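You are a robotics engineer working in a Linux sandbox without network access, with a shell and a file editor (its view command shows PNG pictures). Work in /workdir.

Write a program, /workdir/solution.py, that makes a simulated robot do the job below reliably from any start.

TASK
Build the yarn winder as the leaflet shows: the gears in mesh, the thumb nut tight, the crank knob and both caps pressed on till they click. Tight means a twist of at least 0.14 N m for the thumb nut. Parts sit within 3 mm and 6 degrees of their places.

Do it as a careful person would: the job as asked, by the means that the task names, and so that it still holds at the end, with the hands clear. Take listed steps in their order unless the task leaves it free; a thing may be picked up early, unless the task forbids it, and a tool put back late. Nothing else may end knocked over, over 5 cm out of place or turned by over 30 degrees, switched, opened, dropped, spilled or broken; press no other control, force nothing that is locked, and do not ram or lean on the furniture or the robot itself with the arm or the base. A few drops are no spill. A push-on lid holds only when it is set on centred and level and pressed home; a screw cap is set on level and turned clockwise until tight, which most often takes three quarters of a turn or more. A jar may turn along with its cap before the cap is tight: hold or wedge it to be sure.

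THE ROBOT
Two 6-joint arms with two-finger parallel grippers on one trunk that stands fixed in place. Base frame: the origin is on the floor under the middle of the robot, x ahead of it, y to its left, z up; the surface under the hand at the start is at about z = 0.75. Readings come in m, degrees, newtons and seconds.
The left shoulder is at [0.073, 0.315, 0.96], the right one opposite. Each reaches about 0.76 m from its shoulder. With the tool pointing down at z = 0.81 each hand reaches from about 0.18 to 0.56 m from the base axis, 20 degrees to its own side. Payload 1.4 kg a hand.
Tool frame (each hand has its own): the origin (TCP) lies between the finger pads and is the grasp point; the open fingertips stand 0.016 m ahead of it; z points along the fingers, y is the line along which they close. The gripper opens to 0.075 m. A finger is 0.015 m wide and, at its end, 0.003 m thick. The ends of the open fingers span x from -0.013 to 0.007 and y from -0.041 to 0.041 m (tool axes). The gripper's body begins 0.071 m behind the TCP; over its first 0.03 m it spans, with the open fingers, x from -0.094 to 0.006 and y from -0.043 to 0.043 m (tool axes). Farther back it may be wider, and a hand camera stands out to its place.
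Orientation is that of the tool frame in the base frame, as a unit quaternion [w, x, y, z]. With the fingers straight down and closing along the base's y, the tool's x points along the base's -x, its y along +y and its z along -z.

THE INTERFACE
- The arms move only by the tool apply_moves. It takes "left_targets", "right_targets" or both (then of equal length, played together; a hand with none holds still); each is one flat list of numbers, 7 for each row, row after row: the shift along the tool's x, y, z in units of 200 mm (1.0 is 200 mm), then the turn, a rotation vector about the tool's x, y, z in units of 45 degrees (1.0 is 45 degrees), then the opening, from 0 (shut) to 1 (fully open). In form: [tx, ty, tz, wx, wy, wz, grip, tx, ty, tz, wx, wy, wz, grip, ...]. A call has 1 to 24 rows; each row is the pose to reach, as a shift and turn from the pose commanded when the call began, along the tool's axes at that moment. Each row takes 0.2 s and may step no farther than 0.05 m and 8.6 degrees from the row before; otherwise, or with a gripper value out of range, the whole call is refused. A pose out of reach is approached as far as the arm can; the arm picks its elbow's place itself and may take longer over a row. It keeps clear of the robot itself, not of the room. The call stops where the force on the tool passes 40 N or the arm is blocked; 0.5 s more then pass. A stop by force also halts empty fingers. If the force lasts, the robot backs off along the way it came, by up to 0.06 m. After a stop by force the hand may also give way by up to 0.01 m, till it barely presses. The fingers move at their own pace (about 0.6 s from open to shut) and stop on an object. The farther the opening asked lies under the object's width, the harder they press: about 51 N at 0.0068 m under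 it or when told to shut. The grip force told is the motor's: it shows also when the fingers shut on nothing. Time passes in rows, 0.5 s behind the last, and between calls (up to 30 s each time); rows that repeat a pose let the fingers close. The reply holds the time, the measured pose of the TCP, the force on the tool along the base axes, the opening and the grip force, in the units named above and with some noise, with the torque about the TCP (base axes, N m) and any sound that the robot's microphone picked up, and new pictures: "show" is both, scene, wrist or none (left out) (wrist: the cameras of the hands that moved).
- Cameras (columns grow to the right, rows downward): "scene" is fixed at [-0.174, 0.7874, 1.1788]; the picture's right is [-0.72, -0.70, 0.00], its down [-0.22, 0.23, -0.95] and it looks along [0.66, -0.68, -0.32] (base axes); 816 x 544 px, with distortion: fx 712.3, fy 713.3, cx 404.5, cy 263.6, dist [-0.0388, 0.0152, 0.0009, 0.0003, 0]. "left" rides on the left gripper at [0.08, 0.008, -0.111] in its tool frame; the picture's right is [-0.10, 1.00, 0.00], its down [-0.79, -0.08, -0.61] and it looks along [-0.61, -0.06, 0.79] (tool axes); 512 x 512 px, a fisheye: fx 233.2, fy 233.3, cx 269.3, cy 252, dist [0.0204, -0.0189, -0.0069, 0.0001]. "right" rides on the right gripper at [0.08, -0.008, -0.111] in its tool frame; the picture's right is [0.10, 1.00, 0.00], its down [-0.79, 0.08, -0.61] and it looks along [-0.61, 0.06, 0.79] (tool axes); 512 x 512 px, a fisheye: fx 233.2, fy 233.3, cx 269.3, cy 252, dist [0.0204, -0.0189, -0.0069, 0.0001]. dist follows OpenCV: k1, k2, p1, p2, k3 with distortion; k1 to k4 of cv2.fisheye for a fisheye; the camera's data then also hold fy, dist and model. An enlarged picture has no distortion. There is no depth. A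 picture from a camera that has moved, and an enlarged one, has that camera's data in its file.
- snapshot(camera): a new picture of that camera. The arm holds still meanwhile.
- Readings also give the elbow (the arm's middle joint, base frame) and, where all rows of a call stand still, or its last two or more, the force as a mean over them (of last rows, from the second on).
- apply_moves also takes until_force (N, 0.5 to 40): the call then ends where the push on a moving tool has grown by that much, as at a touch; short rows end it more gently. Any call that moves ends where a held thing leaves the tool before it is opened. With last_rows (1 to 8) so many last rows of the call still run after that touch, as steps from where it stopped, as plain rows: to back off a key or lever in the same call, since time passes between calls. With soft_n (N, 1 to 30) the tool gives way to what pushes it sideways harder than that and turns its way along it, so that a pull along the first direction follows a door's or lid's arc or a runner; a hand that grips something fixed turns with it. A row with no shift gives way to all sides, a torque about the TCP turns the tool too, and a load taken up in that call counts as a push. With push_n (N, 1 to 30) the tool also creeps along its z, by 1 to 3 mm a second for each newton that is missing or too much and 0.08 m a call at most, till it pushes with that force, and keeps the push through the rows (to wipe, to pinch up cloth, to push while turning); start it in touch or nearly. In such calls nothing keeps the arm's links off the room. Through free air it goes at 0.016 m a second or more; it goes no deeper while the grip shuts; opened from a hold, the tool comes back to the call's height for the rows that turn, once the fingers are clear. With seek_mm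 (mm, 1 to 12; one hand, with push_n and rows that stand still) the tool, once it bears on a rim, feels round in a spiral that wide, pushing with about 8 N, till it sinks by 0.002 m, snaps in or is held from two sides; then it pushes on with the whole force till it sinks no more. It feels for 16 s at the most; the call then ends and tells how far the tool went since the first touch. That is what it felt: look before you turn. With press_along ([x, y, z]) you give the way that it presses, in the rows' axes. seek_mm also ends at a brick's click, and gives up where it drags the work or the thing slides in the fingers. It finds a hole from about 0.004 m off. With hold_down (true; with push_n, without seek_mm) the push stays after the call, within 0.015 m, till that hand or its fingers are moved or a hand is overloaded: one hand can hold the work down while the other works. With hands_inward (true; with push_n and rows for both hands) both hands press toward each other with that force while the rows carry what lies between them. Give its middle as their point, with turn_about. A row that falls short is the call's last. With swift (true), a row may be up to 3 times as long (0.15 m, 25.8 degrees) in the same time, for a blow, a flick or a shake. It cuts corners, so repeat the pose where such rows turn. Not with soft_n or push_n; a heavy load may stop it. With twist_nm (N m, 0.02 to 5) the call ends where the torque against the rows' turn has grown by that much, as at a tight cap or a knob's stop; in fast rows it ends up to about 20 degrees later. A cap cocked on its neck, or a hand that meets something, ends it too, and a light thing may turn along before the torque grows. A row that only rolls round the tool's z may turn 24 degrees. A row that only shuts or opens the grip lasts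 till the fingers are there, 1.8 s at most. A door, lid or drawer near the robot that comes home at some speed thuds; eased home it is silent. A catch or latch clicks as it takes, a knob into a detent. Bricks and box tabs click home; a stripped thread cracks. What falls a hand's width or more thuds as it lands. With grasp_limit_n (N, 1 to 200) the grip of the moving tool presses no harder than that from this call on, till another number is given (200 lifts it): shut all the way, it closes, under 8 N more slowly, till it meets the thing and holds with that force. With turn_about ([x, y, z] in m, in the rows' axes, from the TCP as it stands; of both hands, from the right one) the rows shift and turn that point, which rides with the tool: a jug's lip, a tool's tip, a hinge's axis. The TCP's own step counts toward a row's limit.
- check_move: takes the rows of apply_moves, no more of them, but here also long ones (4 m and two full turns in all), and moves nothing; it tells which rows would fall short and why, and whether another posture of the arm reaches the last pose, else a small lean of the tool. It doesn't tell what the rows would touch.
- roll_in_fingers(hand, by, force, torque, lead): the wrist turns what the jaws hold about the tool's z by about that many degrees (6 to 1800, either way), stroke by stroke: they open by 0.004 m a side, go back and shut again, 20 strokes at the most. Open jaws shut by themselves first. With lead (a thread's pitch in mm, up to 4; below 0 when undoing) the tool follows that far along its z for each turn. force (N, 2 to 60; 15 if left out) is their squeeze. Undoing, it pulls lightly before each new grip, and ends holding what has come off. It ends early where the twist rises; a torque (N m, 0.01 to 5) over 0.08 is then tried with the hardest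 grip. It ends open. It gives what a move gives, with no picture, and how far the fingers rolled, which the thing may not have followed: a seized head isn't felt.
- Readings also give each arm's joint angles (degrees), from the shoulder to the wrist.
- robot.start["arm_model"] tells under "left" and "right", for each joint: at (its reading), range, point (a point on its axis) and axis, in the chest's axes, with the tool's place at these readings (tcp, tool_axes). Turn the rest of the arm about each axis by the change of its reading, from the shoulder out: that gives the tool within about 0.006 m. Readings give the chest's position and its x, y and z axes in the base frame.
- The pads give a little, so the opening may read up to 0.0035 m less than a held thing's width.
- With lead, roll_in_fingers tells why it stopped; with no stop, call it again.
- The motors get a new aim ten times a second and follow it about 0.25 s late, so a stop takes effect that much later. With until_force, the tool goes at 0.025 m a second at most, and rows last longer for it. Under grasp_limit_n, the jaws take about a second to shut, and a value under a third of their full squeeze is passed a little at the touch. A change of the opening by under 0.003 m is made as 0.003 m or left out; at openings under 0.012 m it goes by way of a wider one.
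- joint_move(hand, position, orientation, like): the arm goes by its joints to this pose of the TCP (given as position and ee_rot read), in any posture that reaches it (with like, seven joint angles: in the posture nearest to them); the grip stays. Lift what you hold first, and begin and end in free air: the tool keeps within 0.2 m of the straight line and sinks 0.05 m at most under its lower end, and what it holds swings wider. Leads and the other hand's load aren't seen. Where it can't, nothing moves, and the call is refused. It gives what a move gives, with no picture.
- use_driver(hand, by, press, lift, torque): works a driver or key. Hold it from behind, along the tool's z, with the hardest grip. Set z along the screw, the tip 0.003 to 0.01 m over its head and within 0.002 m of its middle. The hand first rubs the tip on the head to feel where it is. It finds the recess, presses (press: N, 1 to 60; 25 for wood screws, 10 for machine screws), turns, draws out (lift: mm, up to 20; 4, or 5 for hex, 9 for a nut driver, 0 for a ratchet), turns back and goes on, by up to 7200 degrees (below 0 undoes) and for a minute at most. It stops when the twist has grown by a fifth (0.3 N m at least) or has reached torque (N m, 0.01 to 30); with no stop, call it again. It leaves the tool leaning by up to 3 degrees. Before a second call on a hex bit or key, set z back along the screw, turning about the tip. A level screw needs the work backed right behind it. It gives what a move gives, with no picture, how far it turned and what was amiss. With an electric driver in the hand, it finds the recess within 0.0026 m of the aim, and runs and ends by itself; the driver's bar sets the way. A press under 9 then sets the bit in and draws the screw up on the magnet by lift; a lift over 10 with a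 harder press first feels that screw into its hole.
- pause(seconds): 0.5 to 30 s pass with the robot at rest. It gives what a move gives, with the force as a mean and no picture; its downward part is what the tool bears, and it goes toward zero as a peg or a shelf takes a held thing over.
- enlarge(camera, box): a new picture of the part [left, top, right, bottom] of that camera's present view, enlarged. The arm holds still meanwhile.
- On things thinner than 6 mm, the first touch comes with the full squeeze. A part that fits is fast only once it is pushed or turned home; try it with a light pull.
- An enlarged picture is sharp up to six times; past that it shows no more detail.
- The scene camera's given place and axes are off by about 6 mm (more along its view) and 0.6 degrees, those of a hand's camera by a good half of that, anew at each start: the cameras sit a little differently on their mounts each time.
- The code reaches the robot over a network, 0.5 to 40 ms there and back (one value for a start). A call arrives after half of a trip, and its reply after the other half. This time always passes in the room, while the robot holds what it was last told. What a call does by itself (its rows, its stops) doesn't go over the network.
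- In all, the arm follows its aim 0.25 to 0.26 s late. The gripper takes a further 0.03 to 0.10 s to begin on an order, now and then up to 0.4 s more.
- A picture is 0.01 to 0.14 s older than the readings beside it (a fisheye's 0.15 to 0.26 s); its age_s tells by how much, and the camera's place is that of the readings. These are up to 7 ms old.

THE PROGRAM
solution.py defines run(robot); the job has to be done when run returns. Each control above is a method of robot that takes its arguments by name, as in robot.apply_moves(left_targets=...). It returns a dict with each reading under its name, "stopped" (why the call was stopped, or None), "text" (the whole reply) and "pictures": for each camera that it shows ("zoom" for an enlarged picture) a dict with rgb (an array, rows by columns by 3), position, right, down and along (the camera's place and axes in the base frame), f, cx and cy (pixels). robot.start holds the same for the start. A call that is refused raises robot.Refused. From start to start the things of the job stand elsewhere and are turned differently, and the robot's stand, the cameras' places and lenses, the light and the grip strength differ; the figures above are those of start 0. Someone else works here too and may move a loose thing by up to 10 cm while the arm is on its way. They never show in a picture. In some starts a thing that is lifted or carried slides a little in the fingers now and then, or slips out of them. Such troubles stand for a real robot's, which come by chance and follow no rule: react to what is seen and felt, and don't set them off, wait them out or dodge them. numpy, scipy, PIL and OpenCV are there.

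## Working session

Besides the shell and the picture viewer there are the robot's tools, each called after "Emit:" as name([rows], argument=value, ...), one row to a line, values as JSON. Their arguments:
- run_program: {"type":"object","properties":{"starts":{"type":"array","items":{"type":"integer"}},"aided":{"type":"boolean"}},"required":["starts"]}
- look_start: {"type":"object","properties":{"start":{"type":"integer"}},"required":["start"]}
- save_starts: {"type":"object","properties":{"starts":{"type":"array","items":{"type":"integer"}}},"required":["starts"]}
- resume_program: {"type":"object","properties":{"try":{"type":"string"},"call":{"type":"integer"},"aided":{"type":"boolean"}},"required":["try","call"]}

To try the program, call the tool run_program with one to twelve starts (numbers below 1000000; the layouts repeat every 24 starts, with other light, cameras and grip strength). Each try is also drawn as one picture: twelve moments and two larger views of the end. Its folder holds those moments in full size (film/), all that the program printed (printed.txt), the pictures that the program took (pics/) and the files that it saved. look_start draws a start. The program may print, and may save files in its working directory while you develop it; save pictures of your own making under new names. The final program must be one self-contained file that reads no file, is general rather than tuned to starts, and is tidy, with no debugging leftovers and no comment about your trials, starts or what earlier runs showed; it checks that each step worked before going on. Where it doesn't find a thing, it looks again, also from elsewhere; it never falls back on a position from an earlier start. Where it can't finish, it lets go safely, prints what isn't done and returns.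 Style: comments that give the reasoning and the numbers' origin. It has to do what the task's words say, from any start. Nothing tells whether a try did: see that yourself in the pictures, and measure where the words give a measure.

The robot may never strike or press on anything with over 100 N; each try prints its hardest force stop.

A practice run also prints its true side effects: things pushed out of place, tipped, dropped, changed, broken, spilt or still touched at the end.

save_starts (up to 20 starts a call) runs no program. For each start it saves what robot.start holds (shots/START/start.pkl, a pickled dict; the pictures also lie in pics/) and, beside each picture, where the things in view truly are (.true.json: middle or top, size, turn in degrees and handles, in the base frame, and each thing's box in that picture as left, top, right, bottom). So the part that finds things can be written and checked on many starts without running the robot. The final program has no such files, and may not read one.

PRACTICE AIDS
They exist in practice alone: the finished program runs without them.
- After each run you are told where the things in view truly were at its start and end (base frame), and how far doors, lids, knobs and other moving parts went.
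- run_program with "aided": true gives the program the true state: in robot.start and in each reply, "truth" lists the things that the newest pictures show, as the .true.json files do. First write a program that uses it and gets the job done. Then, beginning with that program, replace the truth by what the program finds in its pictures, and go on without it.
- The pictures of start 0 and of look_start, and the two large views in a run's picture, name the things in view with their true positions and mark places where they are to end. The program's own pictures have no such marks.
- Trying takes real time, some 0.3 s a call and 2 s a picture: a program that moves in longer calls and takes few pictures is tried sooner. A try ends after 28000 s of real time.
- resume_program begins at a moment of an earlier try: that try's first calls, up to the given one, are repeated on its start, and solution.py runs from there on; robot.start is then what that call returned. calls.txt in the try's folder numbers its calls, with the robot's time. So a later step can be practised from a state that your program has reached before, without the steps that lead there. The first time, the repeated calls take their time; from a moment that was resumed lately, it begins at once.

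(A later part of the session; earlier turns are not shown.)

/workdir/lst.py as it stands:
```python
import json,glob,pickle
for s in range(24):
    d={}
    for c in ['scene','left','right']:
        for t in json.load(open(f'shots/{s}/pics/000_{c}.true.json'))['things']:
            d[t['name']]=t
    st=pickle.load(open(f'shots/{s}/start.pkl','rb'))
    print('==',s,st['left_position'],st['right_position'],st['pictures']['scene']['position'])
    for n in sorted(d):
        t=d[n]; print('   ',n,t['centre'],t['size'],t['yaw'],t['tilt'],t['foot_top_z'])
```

Emit:
run_program(starts=[4])

```text
start 4: the program ran to its end; ended at 1 s after 13 calls; force stops 0; side effects: none; picture: runs/003_start4/film.png
truly, at the start (base frame, m): yarn winder base middle [0.481, -0.157, 0.827], turned 20.0 degrees; large gear middle [0.571, 0.183, 0.77], turned 173.0 degrees; medium gear middle [0.534, 0.088, 0.767], turned -89.0 degrees; small gear middle [0.578, 0.018, 0.771], turned -158.0 degrees; yarn plate middle [0.415, -0.516, 0.766], turned -48.0 degrees; winding cone middle [0.647, -0.389, 0.768], turned 60.0 degrees; tall yarn guide middle [0.571, -0.433, 0.814], turned -94.0 degrees; short yarn guide middle [0.567, -0.493, 0.794], turned -94.0 degrees; thumb nut middle [0.486, 0.2, 0.765], turned 91.0 degrees; axle cap middle [0.465, 0.255, 0.76], turned -70.0 degrees; crank knob middle [0.464, 0.034, 0.763], turned -136.0 degrees; cone cap middle [0.454, -0.321, 0.764], turned -81.0 degrees; cone board middle [0.476, -0.417, 0.762], turned -94.0 degrees; gear board middle [0.538, 0.148, 0.754], turned -89.0 degrees
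truly, at the end (base frame, m): yarn winder base middle [0.481, -0.157, 0.827], turned 20.0 degrees; large gear middle [0.571, 0.183, 0.77], turned 173.0 degrees; medium gear middle [0.534, 0.088, 0.767], turned -89.0 degrees; small gear middle [0.578, 0.018, 0.771], turned -158.0 degrees; yarn plate middle [0.415, -0.516, 0.766], turned -48.0 degrees; winding cone middle [0.647, -0.389, 0.768], turned 60.0 degrees; tall yarn guide middle [0.571, -0.433, 0.814], turned -94.0 degrees; short yarn guide middle [0.567, -0.493, 0.794], turned -94.0 degrees; thumb nut middle [0.486, 0.2, 0.765], turned 91.0 degrees; axle cap middle [0.465, 0.255, 0.76], turned -70.0 degrees; crank knob middle [0.464, 0.034, 0.763], turned -136.0 degrees; cone cap middle [0.454, -0.321, 0.764], turned -81.0 degrees; cone board middle [0.476, -0.417, 0.762], turned -94.0 degrees; gear board middle [0.538, 0.148, 0.754], turned -89.0 degrees
y([ 0.2926,  0.0192, -0.9561]), 'f': 5565.3, 'cx': -888.0, 'cy': 2037.7, 'age_s': 0.112, 'rgb': (542, 816, 3)}
 {'position': array([ 0.1662, -0.0357,  1.8706]), 'right': array([ 0.0655, -0.9979,  0.    ]), 'down': array([-0.954 , -0.0627, -0.2932]), 'along': array([ 0.2926,  0.0192, -0.9561]), 'f': 5542.3, 'cx': -1373.4, 'cy': 2033.8, 'age_s': 0.129, 'rgb': (542, 816, 3)}
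 {'position': array([ 0.1662, -0.0357,  1.8706]), 'right': array([ 0.0655, -0.9979,  0.    ]), 'down': array([-0.954 , -0.0627, -0.2932]), 'along': array([ 0.2926,  0.0192, -0.9561]), 'f': 5635.4, 'cx': 178.7, 'cy': 1649.8, 'age_s': 0.102, 'rgb': (542, 816, 3)}
 {'position': array([ 0.1662, -0.0357,  1.8706]), 'right': array([ 0.0655, -0.9979,  0.    ]), 'down': array([-0.954 , -0.0627, -0.2932]), 'along': array([ 0.2926,  0.0192, -0.9561]), 'f': 5619.7, 'cx': -359.1, 'cy': 1646.7, 'age_s': 0.108, 'rgb': (542, 816, 3)}
 {'position': array([ 0.1662, -0.0357,  1.8706]), 'right': array([ 0.0655, -0.9979,  0.    ]), 'down': array([-0.954 , -0.0627, -0.2932]), 'along': array([ 0.2926,  0.0192, -0.9561]), 'f': 5604.0, 'cx': -850.2, 'cy': 1599.9, 'age_s': 0.125, 'rgb': (542, 816, 3)}
 {'position': array([ 0.1662, -0.0357,  1.8706]), 'right': array([ 0.0655, -0.9979,  0.    ]), 'down': array([-0.954 , -0.0627, -0.2932]), 'along': array([ 0.2926,  0.0192, -0.9561]), 'f': 5580.8, 'cx': -1337.6, 'cy': 1597.0, 'age_s': 0.131, 'rgb': (542, 816, 3)}
 {'position': array([ 0.1662, -0.0357,  1.8706]), 'right': array([ 0.0655, -0.9979,  0.    ]), 'down': array([-0.954 , -0.0627, -0.2932]), 'along': array([ 0.2926,  0.0192, -0.9561]), 'f': 5651.3, 'cx': 178.5, 'cy': 1292.2, 'age_s': 0.114, 'rgb': (542, 816, 3)}
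 {'position': array([ 0.1662, -0.0357,  1.8706]), 'right': array([ 0.0655, -0.9979,  0.    ]), 'down': array([-0.954 , -0.0627, -0.2932]), 'along': array([ 0.2926,  0.0192, -0.9561]), 'f': 5643.4, 'cx': -316.4, 'cy': 1291.9, 'age_s': 0.131, 'rgb': (542, 816, 3)}
 {'position': array([ 0.1662, -0.0357,  1.8706]), 'right': array([ 0.0655, -0.9979,  0.    ]), 'down': array([-0.954 , -0.0627, -0.2932]), 'along': array([ 0.2926,  0.0192, -0.9561]), 'f': 5627.5, 'cx': -764.1, 'cy': 1289.8, 'age_s': 0.104, 'rgb': (542, 816, 3)}
 {'position': array([ 0.1662, -0.0357,  1.8706]), 'right': array([ 0.0655, -0.9979,  0.    ]), 'down': array([-0.954 , -0.0627, -0.2932]), 'along': array([ 0.2926,  0.0192, -0.9561]), 'f': 5611.8, 'cx': -1210.2, 'cy': 1243.9, 'age_s': 0.121, 'rgb': (542, 816, 3)}
['Refused', 'start']
```

```bash
cd /workdir; ls -R runs/003_start4 | head -60; cat runs/003_start4/calls.txt | head -5; head -30 runs/003_start4/printed.txt; python3 - <<'E'
from PIL import Image
import glob
fs=sorted(glob.glob('/workdir/runs/003_start4/pics/*zoom*.png'))
print(fs)
for k in range(2):
    im=Image.new('RGB',(816*2,544*3))
    for i in range(6):
        im.paste(Image.open(fs[1+k*6+i]),((i%2)*816,(i//2)*544))
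    im.save(f'/workdir/m{k}.png')
E
```

```text
runs/003_start4:
calls.txt
film
film.png
pics
printed.txt
solution.py

runs/003_start4/film:
00_0s.png
01_0s.png
02_0s.png
03_0s.png
04_0s.png
05_0s.png
06_1s.png
07_1s.png
08_1s.png
09_1s.png
10_1s.png
11_1s.png

runs/003_start4/pics:
000_left.json
000_left.png
000_right.json
000_right.png
000_scene.json
000_scene.png
001_zoom.json
001_zoom.png
002_zoom.json
002_zoom.png
003_zoom.json
003_zoom.png
004_zoom.json
004_zoom.png
005_zoom.json
005_zoom.png
006_zoom.json
006_zoom.png
007_zoom.json
007_zoom.png
008_zoom.json
008_zoom.png
009_zoom.json
009_zoom.png
010_zoom.json
010_zoom.png
011_zoom.json
011_zoom.png
012_zoom.json
012_zoom.png
013_zoom.json
013_zoom.png
1 0.1 s enlarge
2 0.1 s enlarge
3 0.1 s enlarge
4 0.2 s enlarge
5 0.2 s enlarge
2.96 times; it has an f, cx and cy of its own {'position': array([ 0.1662, -0.0357,  1.8706]), 'right': array([ 0.0655, -0.9979,  0.    ]), 'down': array([-0.954 , -0.0627, -0.2932]), 'along': array([ 0.2926,  0.0192, -0.9561]), 'f': 1863.7, 'cx': 61.7, 'cy': 759.6, 'age_s': 0.106, 'rgb': (542, 816, 3)}
 {'position': array([ 0.1662, -0.0357,  1.8706]), 'right': array([ 0.0655, -0.9979,  0.    ]), 'down': array([-0.954 , -0.0627, -0.2932]), 'along': array([ 0.2926,  0.0192, -0.9561]), 'f': 5604.0, 'cx': 134.7, 'cy': 2091.9, 'age_s': 0.122, 'rgb': (542, 816, 3)}
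 {'position': array([ 0.1662, -0.0357,  1.8706]), 'right': array([ 0.0655, -0.9979,  0.    ]), 'down': array([-0.954 , -0.0627, -0.2932]), 'along': array([ 0.2926,  0.0192, -0.9561]), 'f': 5580.8, 'cx': -400.1, 'cy': 2085.5, 'age_s': 0.105, 'rgb': (542, 816, 3)}
 {'position': array([ 0.1662, -0.0357,  1.8706]), 'right': array([ 0.0655, -0.9979,  0.    ]), 'down': array([-0.954 , -0.0627, -0.2932]), 'along': array([ 0.2926,  0.0192, -0.9561]), 'f': 5565.3, 'cx': -888.0, 'cy': 2037.7, 'age_s': 0.112, 'rgb': (542, 816, 3)}
 {'position': array([ 0.1662, -0.0357,  1.8706]), 'right': array([ 0.0655, -0.9979,  0.    ]), 'down': array([-0.954 , -0.0627, -0.2932]), 'along': array([ 0.2926,  0.0192, -0.9561]), 'f': 5542.3, 'cx': -1373.4, 'cy': 2033.8, 'age_s': 0.129, 'rgb': (542, 816, 3)}
 {'position': array([ 0.1662, -0.0357,  1.8706]), 'right': array([ 0.0655, -0.9979,  0.    ]), 'down': array([-0.954 , -0.0627, -0.2932]), 'along': array([ 0.2926,  0.0192, -0.9561]), 'f': 5635.4, 'cx': 178.7, 'cy': 1649.8, 'age_s': 0.102, 'rgb': (542, 816, 3)}
 {'position': array([ 0.1662, -0.0357,  1.8706]), 'right': array([ 0.0655, -0.9979,  0.    ]), 'down': array([-0.954 , -0.0627, -0.2932]), 'along': array([ 0.2926,  0.0192, -0.9561]), 'f': 5619.7, 'cx': -359.1, 'cy': 1646.7, 'age_s': 0.108, 'rgb': (542, 816, 3)}
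 {'position': array([ 0.1662, -0.0357,  1.8706]), 'right': array([ 0.0655, -0.9979,  0.    ]), 'down': array([-0.954 , -0.0627, -0.2932]), 'along': array([ 0.2926,  0.0192, -0.9561]), 'f': 5604.0, 'cx': -850.2, 'cy': 1599.9, 'age_s': 0.125, 'rgb': (542, 816, 3)}
 {'position': array([ 0.1662, -0.0357,  1.8706]), 'right': array([ 0.0655, -0.9979,  0.    ]), 'down': array([-0.954 , -0.0627, -0.2932]), 'along': array([ 0.2926,  0.0192, -0.9561]), 'f': 5580.8, 'cx': -1337.6, 'cy': 1597.0, 'age_s': 0.131, 'rgb': (542, 816, 3)}
 {'position': array([ 0.1662, -0.0357,  1.8706]), 'right': array([ 0.0655, -0.9979,  0.    ]), 'down': array([-0.954 , -0.0627, -0.2932]), 'along': array([ 0.2926,  0.0192, -0.9561]), 'f': 5651.3, 'cx': 178.5, 'cy': 1292.2, 'age_s': 0.114, 'rgb': (542, 816, 3)}
 {'position': array([ 0.1662, -0.0357,  1.8706]), 'right': array([ 0.0655, -0.9979,  0.    ]), 'down': array([-0.954 , -0.0627, -0.2932]), 'along': array([ 0.2926,  0.0192, -0.9561]), 'f': 5643.4, 'cx': -316.4, 'cy': 1291.9, 'age_s': 0.131, 'rgb': (542, 816, 3)}
 {'position': array([ 0.1662, -0.0357,  1.8706]), 'right': array([ 0.0655, -0.9979,  0.    ]), 'down': array([-0.954 , -0.0627, -0.2932]), 'along': array([ 0.2926,  0.0192, -0.9561]), 'f': 5627.5, 'cx': -764.1, 'cy': 1289.8, 'age_s': 0.104, 'rgb': (542, 816, 3)}
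 {'position': array([ 0.1662, -0.0357,  1.8706]), 'right': array([ 0.0655, -0.9979,  0.    ]), 'down': array([-0.954 , -0.0627, -0.2932]), 'along': array([ 0.2926,  0.0192, -0.9561]), 'f': 5611.8, 'cx': -1210.2, 'cy': 1243.9, 'age_s': 0.121, 'rgb': (542, 816, 3)}
['Refused', 'start']
['/workdir/runs/003_start4/pics/001_zoom.png', '/workdir/runs/003_start4/pics/002_zoom.png', '/workdir/runs/003_start4/pics/003_zoom.png', '/workdir/runs/003_start4/pics/004_zoom.png', '/workdir/runs/003_start4/pics/005_zoom.png', '/workdir/runs/003_start4/pics/006_zoom.png', '/workdir/runs/003_start4/pics/007_zoom.png', '/workdir/runs/003_start4/pics/008_zoom.png', '/workdir/runs/003_start4/pics/009_zoom.png', '/workdir/runs/003_start4/pics/010_zoom.png', '/workdir/runs/003_start4/pics/011_zoom.png', '/workdir/runs/003_start4/pics/012_zoom.png', '/workdir/runs/003_start4/pics/013_zoom.png']
```

View /workdir/m0.png

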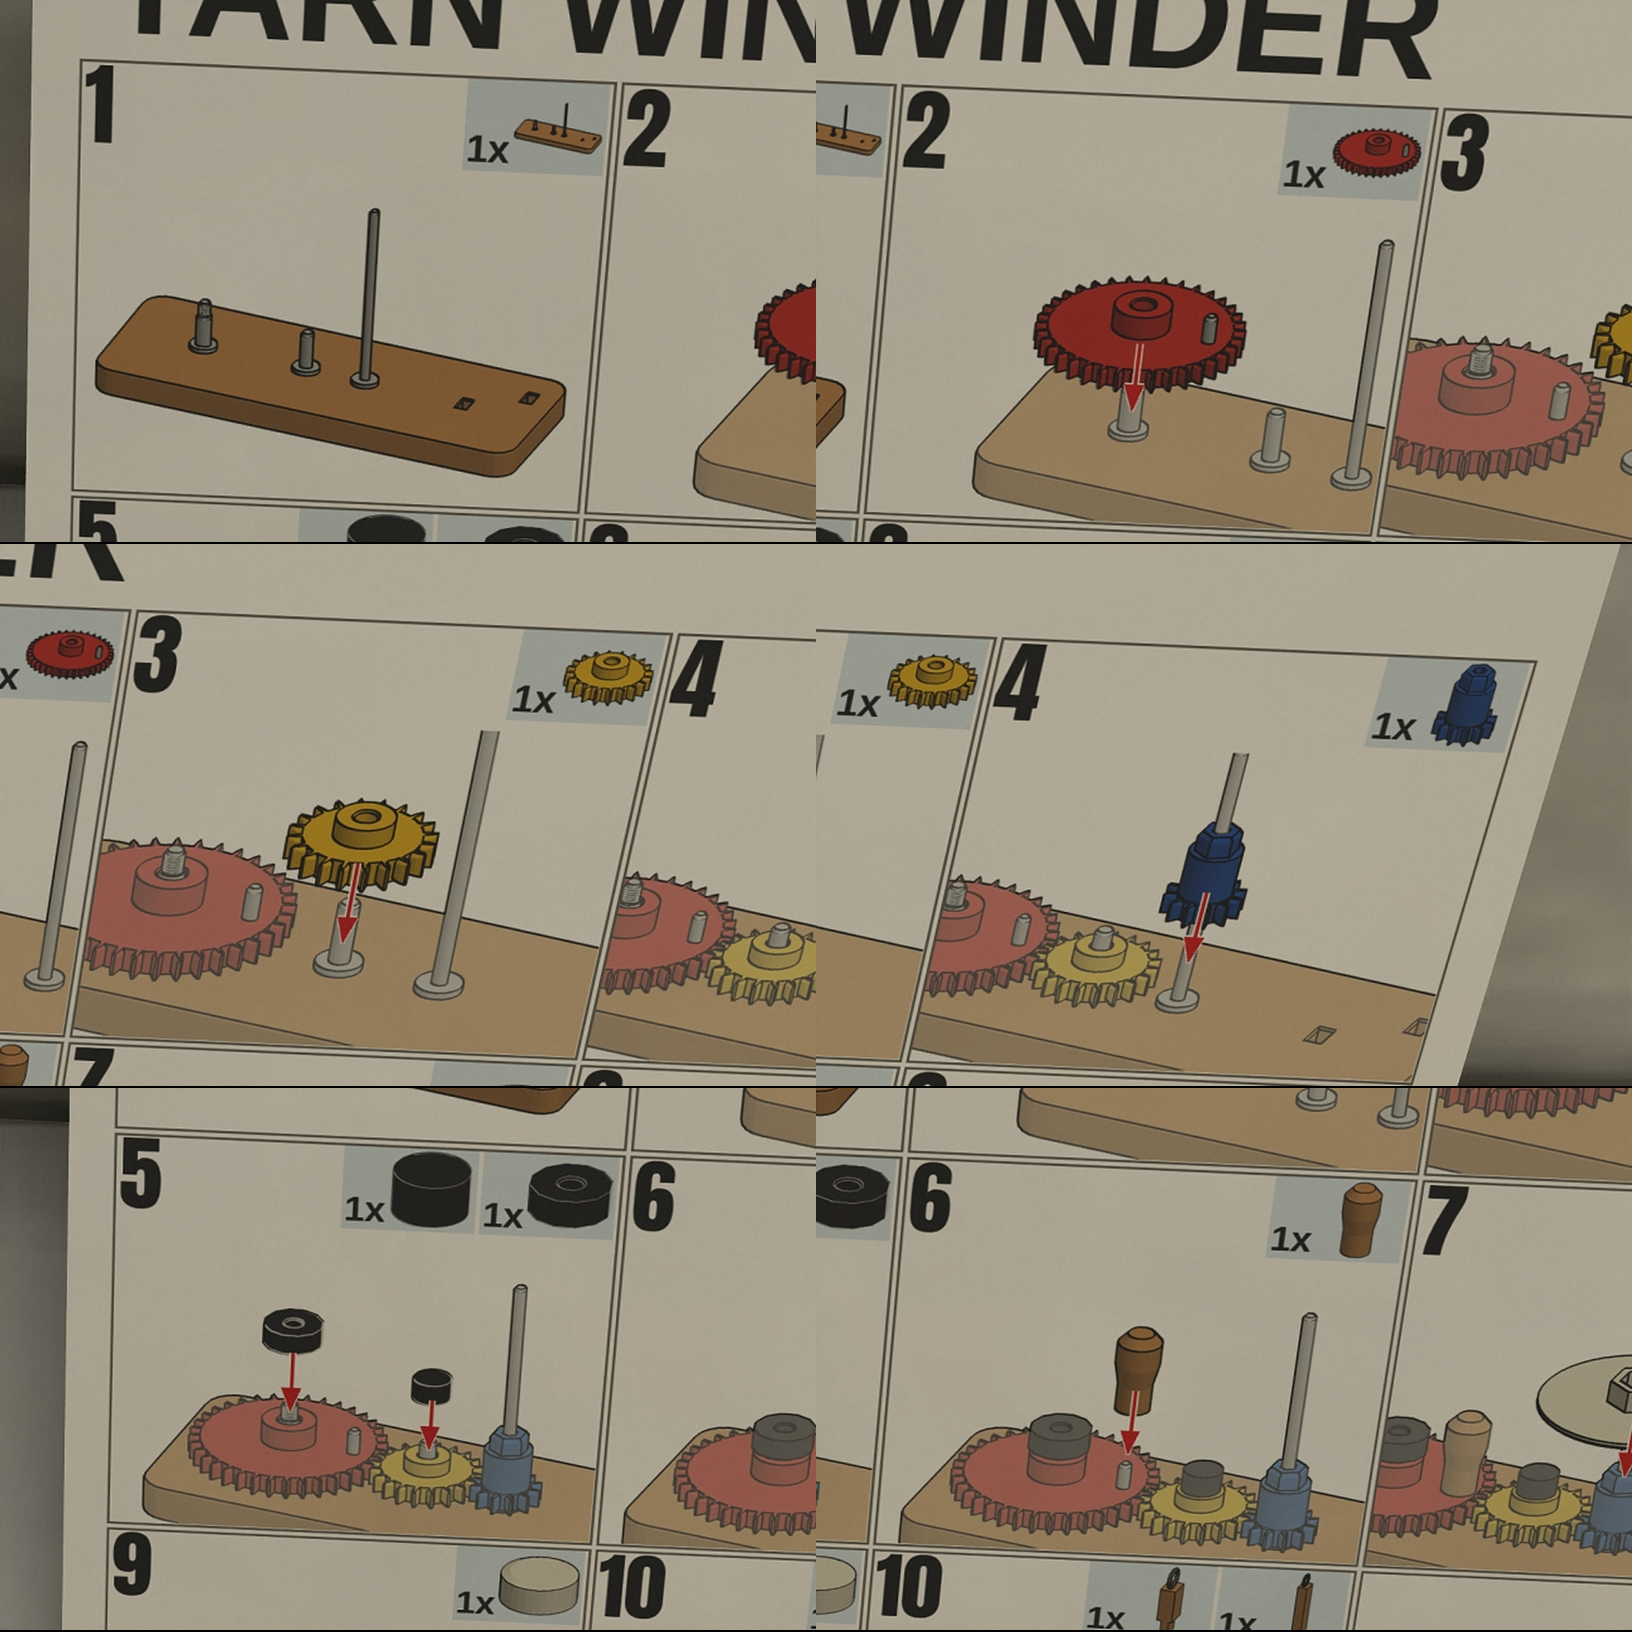

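View /workdir/m1.png

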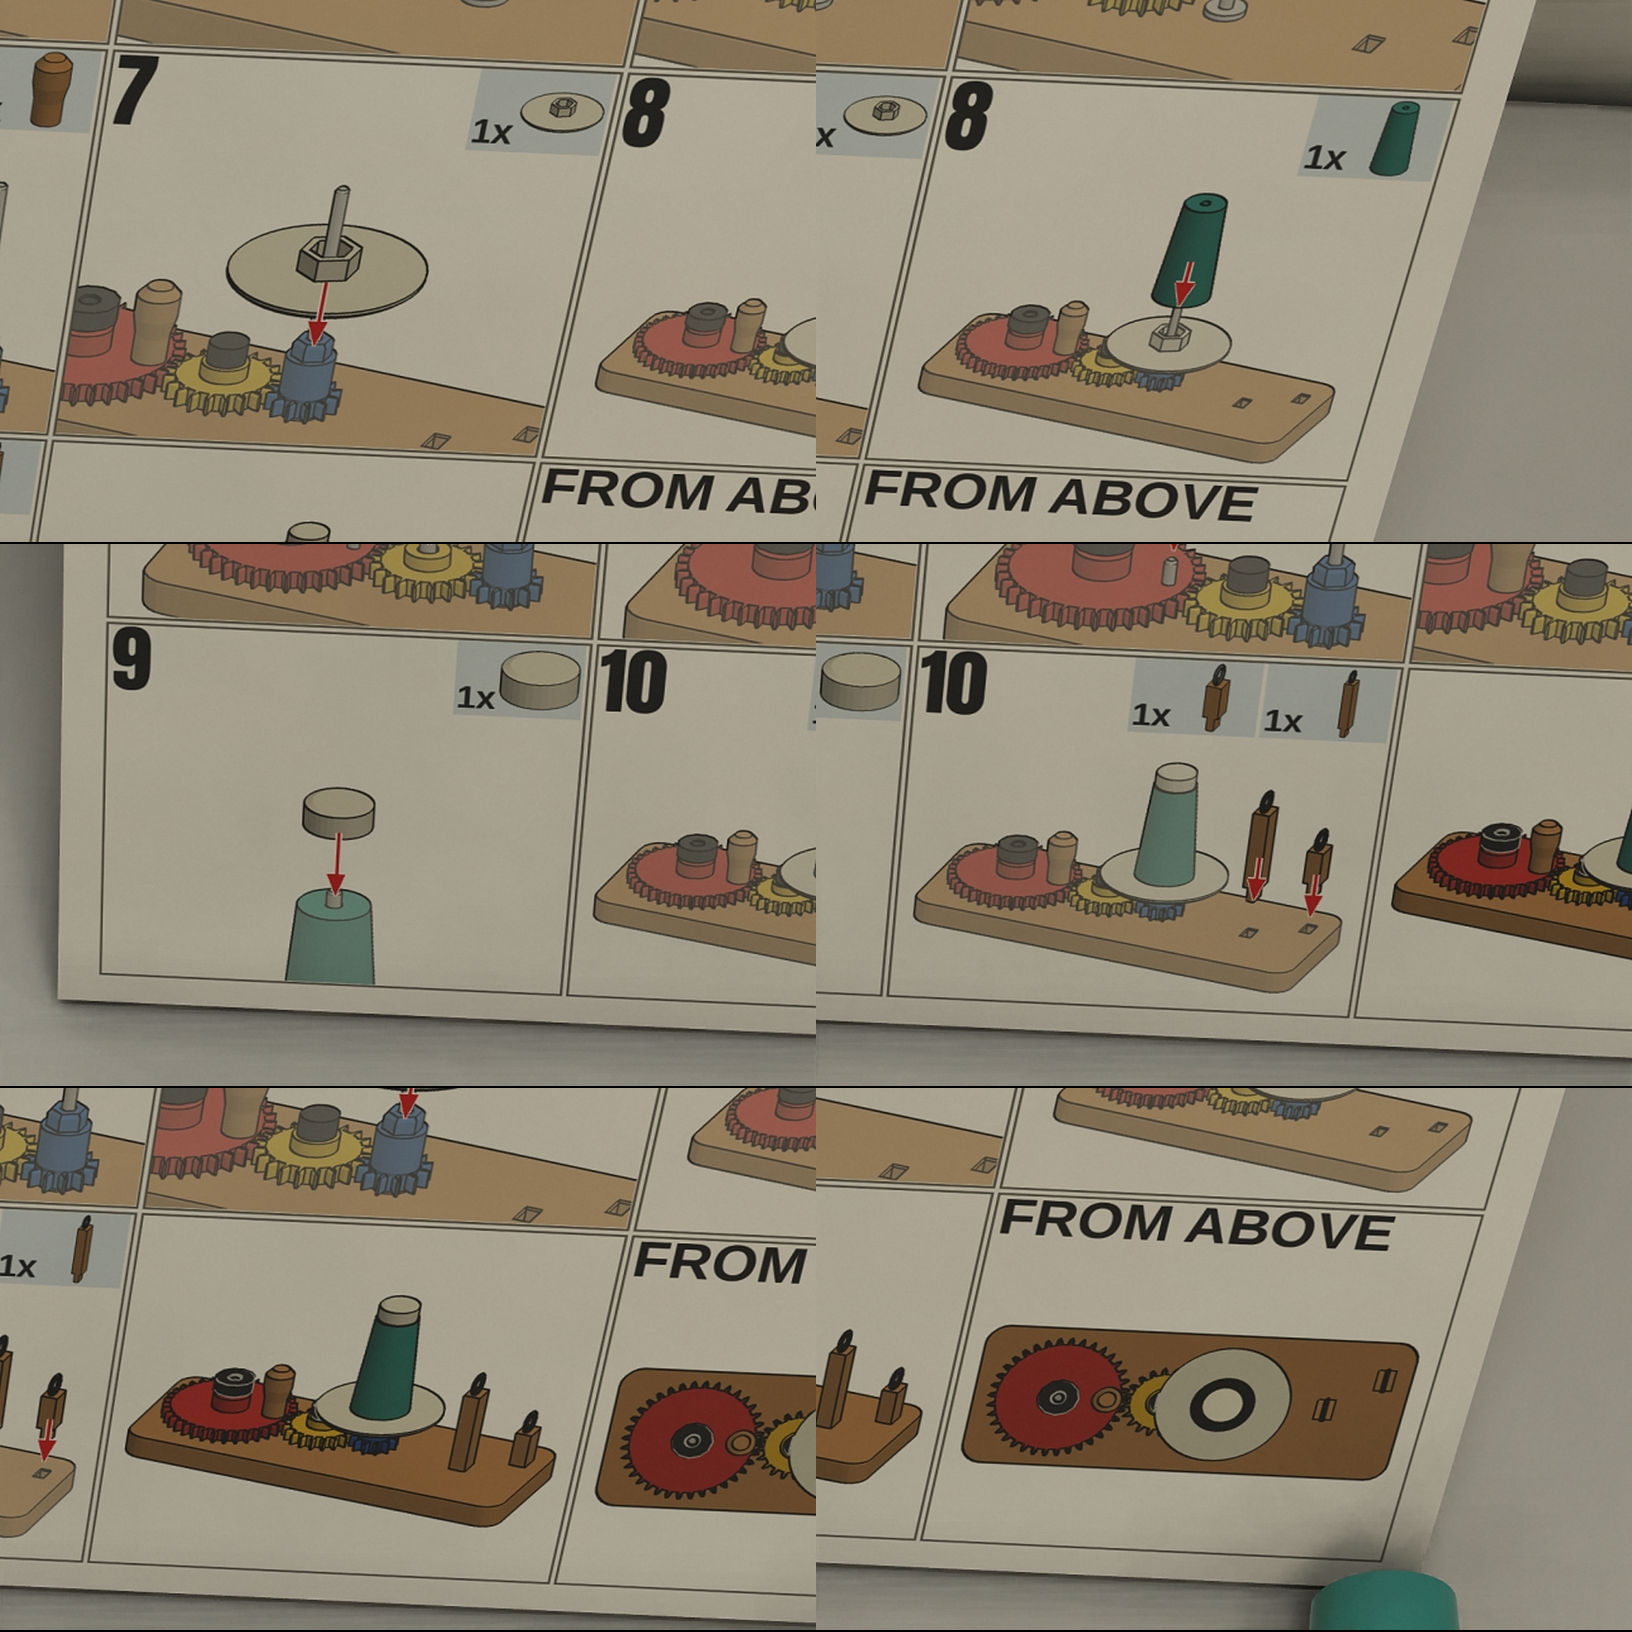

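```bash
mkdir -p /workdir/dev; cd /workdir
cat > dev/kin.py <<'E'
import numpy as np
from scipy.spatial.transform import Rotation as Rot
def rotm(v): return Rot.from_rotvec(v).as_matrix()
def rotv(R): return Rot.from_matrix(R).as_rotvec()
def quat2R(q): return Rot.from_quat([q[1],q[2],q[3],q[0]]).as_matrix()
def R2quat(R):
    q=Rot.from_matrix(R).as_quat(); return [q[3],q[0],q[1],q[2]]
def pose(R,p):
    T=np.eye(4); T[:3,:3]=R; T[:3,3]=p; return T
def inv(T): return pose(T[:3,:3].T,-T[:3,:3].T@T[:3,3])
def toolR(heading,lean=0,side=0):
    h=np.radians(heading)
    return rotm([0,0,h])@rotm([np.radians(side),0,0])@rotm([0,-np.radians(lean),0])@np.diag([-1.,1,-1])
J=[0,1,3,4,5,6]
class Kin:
    def __init__(s,start,hand):
        m=start['arm_model'][hand]; c=np.array(start['chest position'])
        s.at=np.radians(np.array(m['at'])[J]); s.rng=np.radians(np.array(m['range'])[J])
        s.pt=np.array(m['point'])[J]+c; s.ax=np.array(m['axis'])[J]; s.ax/=np.linalg.norm(s.ax,axis=1)[:,None]
        R=np.array(m['tool_axes']).T; u,_,vt=np.linalg.svd(R); s.T0=pose(u@vt,np.array(m['tcp'])+c)
    def fk(s,q,full=False):
        T=np.eye(4); P=[];A=[]
        for i in range(6):
            P.append(T[:3,:3]@s.pt[i]+T[:3,3]);A.append(T[:3,:3]@s.ax[i])
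            R=rotm(s.ax[i]*(q[i]-s.at[i])); T=T@pose(R,s.pt[i]-R@s.pt[i])
        T=T@s.T0
        return (T,np.array(P),np.array(A)) if full else T
    def ik(s,T,q0):
        q=np.array(q0,float)
        for _ in range(60):
            F,P,A=s.fk(q,True)
            e=np.r_[T[:3,3]-F[:3,3],0.2*rotv(T[:3,:3]@F[:3,:3].T)]
            if np.linalg.norm(e)<1e-5: return q,True
            Jm=np.r_[np.cross(A,F[:3,3]-P).T,0.2*A.T]
            d=Jm.T@np.linalg.solve(Jm@Jm.T+1e-5*np.eye(6),e)
            q=np.clip(q+d*min(1,0.4/np.abs(d).max()),s.rng[:,0],s.rng[:,1])
        return q,False
E
cat > solution.py <<'E'
import sys,os,time,pickle
print(os.getcwd(), os.cpu_count())
sys.path.insert(0,'/workdir/dev')
from kin import *
def run(robot):
    s=robot.start
    k=Kin(s,'left')
    def show(r,T):
        q=np.radians(np.array(r['left_joint angles'])[J]); M=pose(quat2R(r['left_ee_rot']),r['left_position']); F=k.fk(q)
        print('t',r['time'],'q',r['left_joint angles'],'read-cmd',np.round((M[:3,3]-T[:3,3])*1000,1),np.round(np.degrees(rotv(M[:3,:3]@T[:3,:3].T)),2),'fk-read',np.round((F[:3,3]-M[:3,3])*1000,1),np.round(np.degrees(rotv(F[:3,:3]@M[:3,:3].T)),2),'F',r['left_wrist_force'],r['stopped'])
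    T=pose(toolR(0),[0.42,0.28,0.92])
    t=time.time()
    r=robot.joint_move(hand='left',position=list(T[:3,3]),orientation=R2quat(T[:3,:3])); print(r['text']); show(r,T); print(time.time()-t)
    def mv(d,w=(0,0,0),n=4,hold=0,**kw):
        nonlocal T
        d=T[:3,:3].T@np.array(d)/1000; w=T[:3,:3].T@np.radians(w)
        rows=[]
        for i in list(range(1,n+1))+[n]*hold: rows+=list(d*i/n/0.2)+list(w*i/n/np.radians(45))+[1.0]
        t=time.time()
        r=robot.apply_moves(left_targets=[float(x) for x in rows],**kw); T=T@pose(rotm(w),d); print('mv',round(time.time()-t,2),end=' '); show(r,T); return r
    r=mv([0,0,0]); print(r['text'])
    for d in ([30,0,0],[-30,0,0],[0,30,0],[0,-30,0],[0,0,-30],[0,0,30]):
        mv(d); mv([0,0,0])
    for ax in range(3):
        for sg in (1,-1):
            for i in range(6):
                d=[0,0,0]; d[ax]=sg; mv(d,n=1)
    for w in ([10,0,0],[-10,0,0],[0,10,0],[0,-10,0],[0,0,20],[0,0,-20]): mv([0,0,0],w)
    r=mv([0,0,0],show='both'); print(r['text'])
    t=time.time(); r=robot.enlarge(camera='left',box=[200,150,340,290]); print(time.time()-t,r['text'],{k:(v if k!='rgb' else v.shape) for k,v in r['pictures']['zoom'].items()}, r.keys())
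    t=time.time(); r=robot.snapshot(camera='left'); print(time.time()-t,r['text'],r.keys())
    print(robot.check_move(left_targets=[-1.0,0,0,0,0,0,1])['text'])
E
```

```text
(no output)
```

Emit:
run_program(starts=[3], aided=true)

```text
start 3: the program ran to its end; ended at 53 s after 60 calls; force stops 0; side effects: none; picture: runs/004_start3/film.png
truly, at the start (base frame, m): yarn winder base middle [0.506, -0.036, 0.827], turned -53.0 degrees; large gear middle [0.567, 0.285, 0.77], turned -90.0 degrees; medium gear middle [0.493, 0.164, 0.767], turned -87.0 degrees; small gear middle [0.427, 0.173, 0.779], turned 89.0 degrees; yarn plate middle [0.439, -0.412, 0.766], turned 43.0 degrees; winding cone middle [0.592, -0.26, 0.8], turned -36.0 degrees; tall yarn guide middle [0.602, -0.326, 0.814], turned -90.0 degrees; short yarn guide middle [0.602, -0.386, 0.794], turned -90.0 degrees; thumb nut middle [0.419, 0.336, 0.765], turned 3.0 degrees; axle cap middle [0.439, 0.284, 0.764], turned -9.0 degrees; crank knob middle [0.393, 0.286, 0.768], turned 40.0 degrees; cone cap middle [0.55, -0.323, 0.764], turned -158.0 degrees; cone board middle [0.507, -0.316, 0.762], turned -90.0 degrees; gear board middle [0.505, 0.245, 0.754], turned -90.0 degrees
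truly, at the end (base frame, m): yarn winder base middle [0.506, -0.036, 0.827], turned -53.0 degrees; large gear middle [0.567, 0.285, 0.77], turned -90.0 degrees; medium gear middle [0.493, 0.164, 0.767], turned -87.0 degrees; small gear middle [0.427, 0.173, 0.779], turned 89.0 degrees; yarn plate middle [0.439, -0.412, 0.766], turned 43.0 degrees; winding cone middle [0.592, -0.26, 0.8], turned -36.0 degrees; tall yarn guide middle [0.602, -0.326, 0.814], turned -90.0 degrees; short yarn guide middle [0.602, -0.386, 0.794], turned -90.0 degrees; thumb nut middle [0.419, 0.336, 0.765], turned 3.0 degrees; axle cap middle [0.439, 0.284, 0.764], turned -9.0 degrees; crank knob middle [0.393, 0.286, 0.768], turned 40.0 degrees; cone cap middle [0.55, -0.323, 0.764], turned -158.0 degrees; gear board middle [0.505, 0.245, 0.754], turned -90.0 degrees; cone board middle [0.507, -0.316, 0.762], turned -90.0 degrees
 [-0.02  0.04 -0.11] F [-0.9, 0.0, -1.5] None
mv 0.85 t 47.6 q [2.8, 40.8, 0.0, 65.1, 83.8, 89.6, 2.7] read-cmd [ 0.2 -0.5  0.9] [ 0.11 -0.36 -0.01] fk-read [ 0.  -0.3  0.1] [-0.05  0.07 -0.06] F [-3.8, -0.4, -0.6] None
mv 1.01 t 49.0 q [2.8, 30.9, 0.0, 79.3, 70.2, 89.9, 2.8] read-cmd [ 0.   0.2 -1.5] [-0.11  0.34  0.  ] fk-read [ 0.1 -0.2 -0.2] [0.03 0.06 0.  ] F [4.0, -0.3, 0.7] None
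mv 1.43 t 50.2 q [0.6, 30.0, 0.0, 80.7, 69.6, 89.9, 20.2] read-cmd [-0.2  0.5 -1.7] [-0.17  0.32 -0.55] fk-read [-0.1  0.3 -0.2] [ 0.08 -0.01  0.15] F [2.4, -0.2, -0.2] None
mv 0.91 t 51.5 q [2.6, 30.2, 0.0, 79.7, 69.9, 89.9, 3.2] read-cmd [0.1 0.8 0.5] [-0.11 -0.23  0.46] fk-read [-0.   0.2  0.2] [0.   0.04 0.15] F [2.0, 0.9, 0.1] None
mv 2.89 t 52.9 q [2.7, 30.3, 0.0, 79.6, 70.0, 89.9, 3.2] read-cmd [0.  0.6 0.5] [-0.11 -0.11  0.46] fk-read [ 0.  -0.3  0.1] [0.01 0.02 0.05] F [-0.2, 0.6, -0.4] None
time: 52.9
left_position: [0.42, 0.2806, 0.9205]
left_ee_rot: [0.001, -0.004, 1.0, -0.001]
left_wrist_force: [-0.2, 0.6, -0.4]
left_mean force: [-1.87, 0.29, -0.41]
left_ft_torque: [0.0, 0.01, -0.01]
left_opening: 0.0749
left_gripper_force: 0.1
left_joint angles: [2.7, 30.3, 0.0, 79.6, 70.0, 89.9, 3.2]
left_elbow: [0.2129, 0.293, 1.188]
right_position: [0.2635, -0.4568, 0.9925]
right_ee_rot: [-0.002, 0.001, 1.0, -0.009]
right_wrist_force: [1.2, 0.5, -0.4]
right_mean force: [0.04, -0.25, 0.15]
right_ft_torque: [0.02, 0.01, 0.01]
right_opening: 0.0749
right_gripper_force: 0.1
right_joint angles: [-31.8, 4.3, 0.0, 97.4, 78.0, 90.9, -31.7]
right_elbow: [0.0938, -0.3211, 1.2229]
left joints allow a turn about the tool's z of: [120.0, -120.0]
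chest position: [0.0001, 0.0001, 0.96]
chest axes: [[1.0, 0.0, 0.0], [0.0, 1.0, 0.0], [0.0, 0.0, 1.0]]
0.6019711494445801 3.33 times; it has an f, cx and cy of its own {'position': array([0.3399, 0.287 , 1.0317]), 'right': array([ 0.0876,  0.9962, -0.001 ]), 'down': array([ 0.7864, -0.0685,  0.614 ]), 'along': array([ 0.6115, -0.0545, -0.7894]), 'f': 775.4, 'cx': 253.2, 'cy': 376.8, 'age_s': 0.213, 'rgb': (512, 512, 3)} dict_keys(['stopped', 'text', '3.33 times; it has an f, cx and cy of its own', 'truth', 'pictures'])
0.9303317070007324 taken dict_keys(['stopped', 'text', 'taken', 'truth', 'pictures'])
left hand would fall short: row 1 (row 1: joint 4 at its end (1 is at the shoulder); short by 0.12 m and 0.0 degrees; no clear posture reaches the last pose from here; it does with the tool turned by [0.0, -30.0, 0.0] degrees about the base axes)
```

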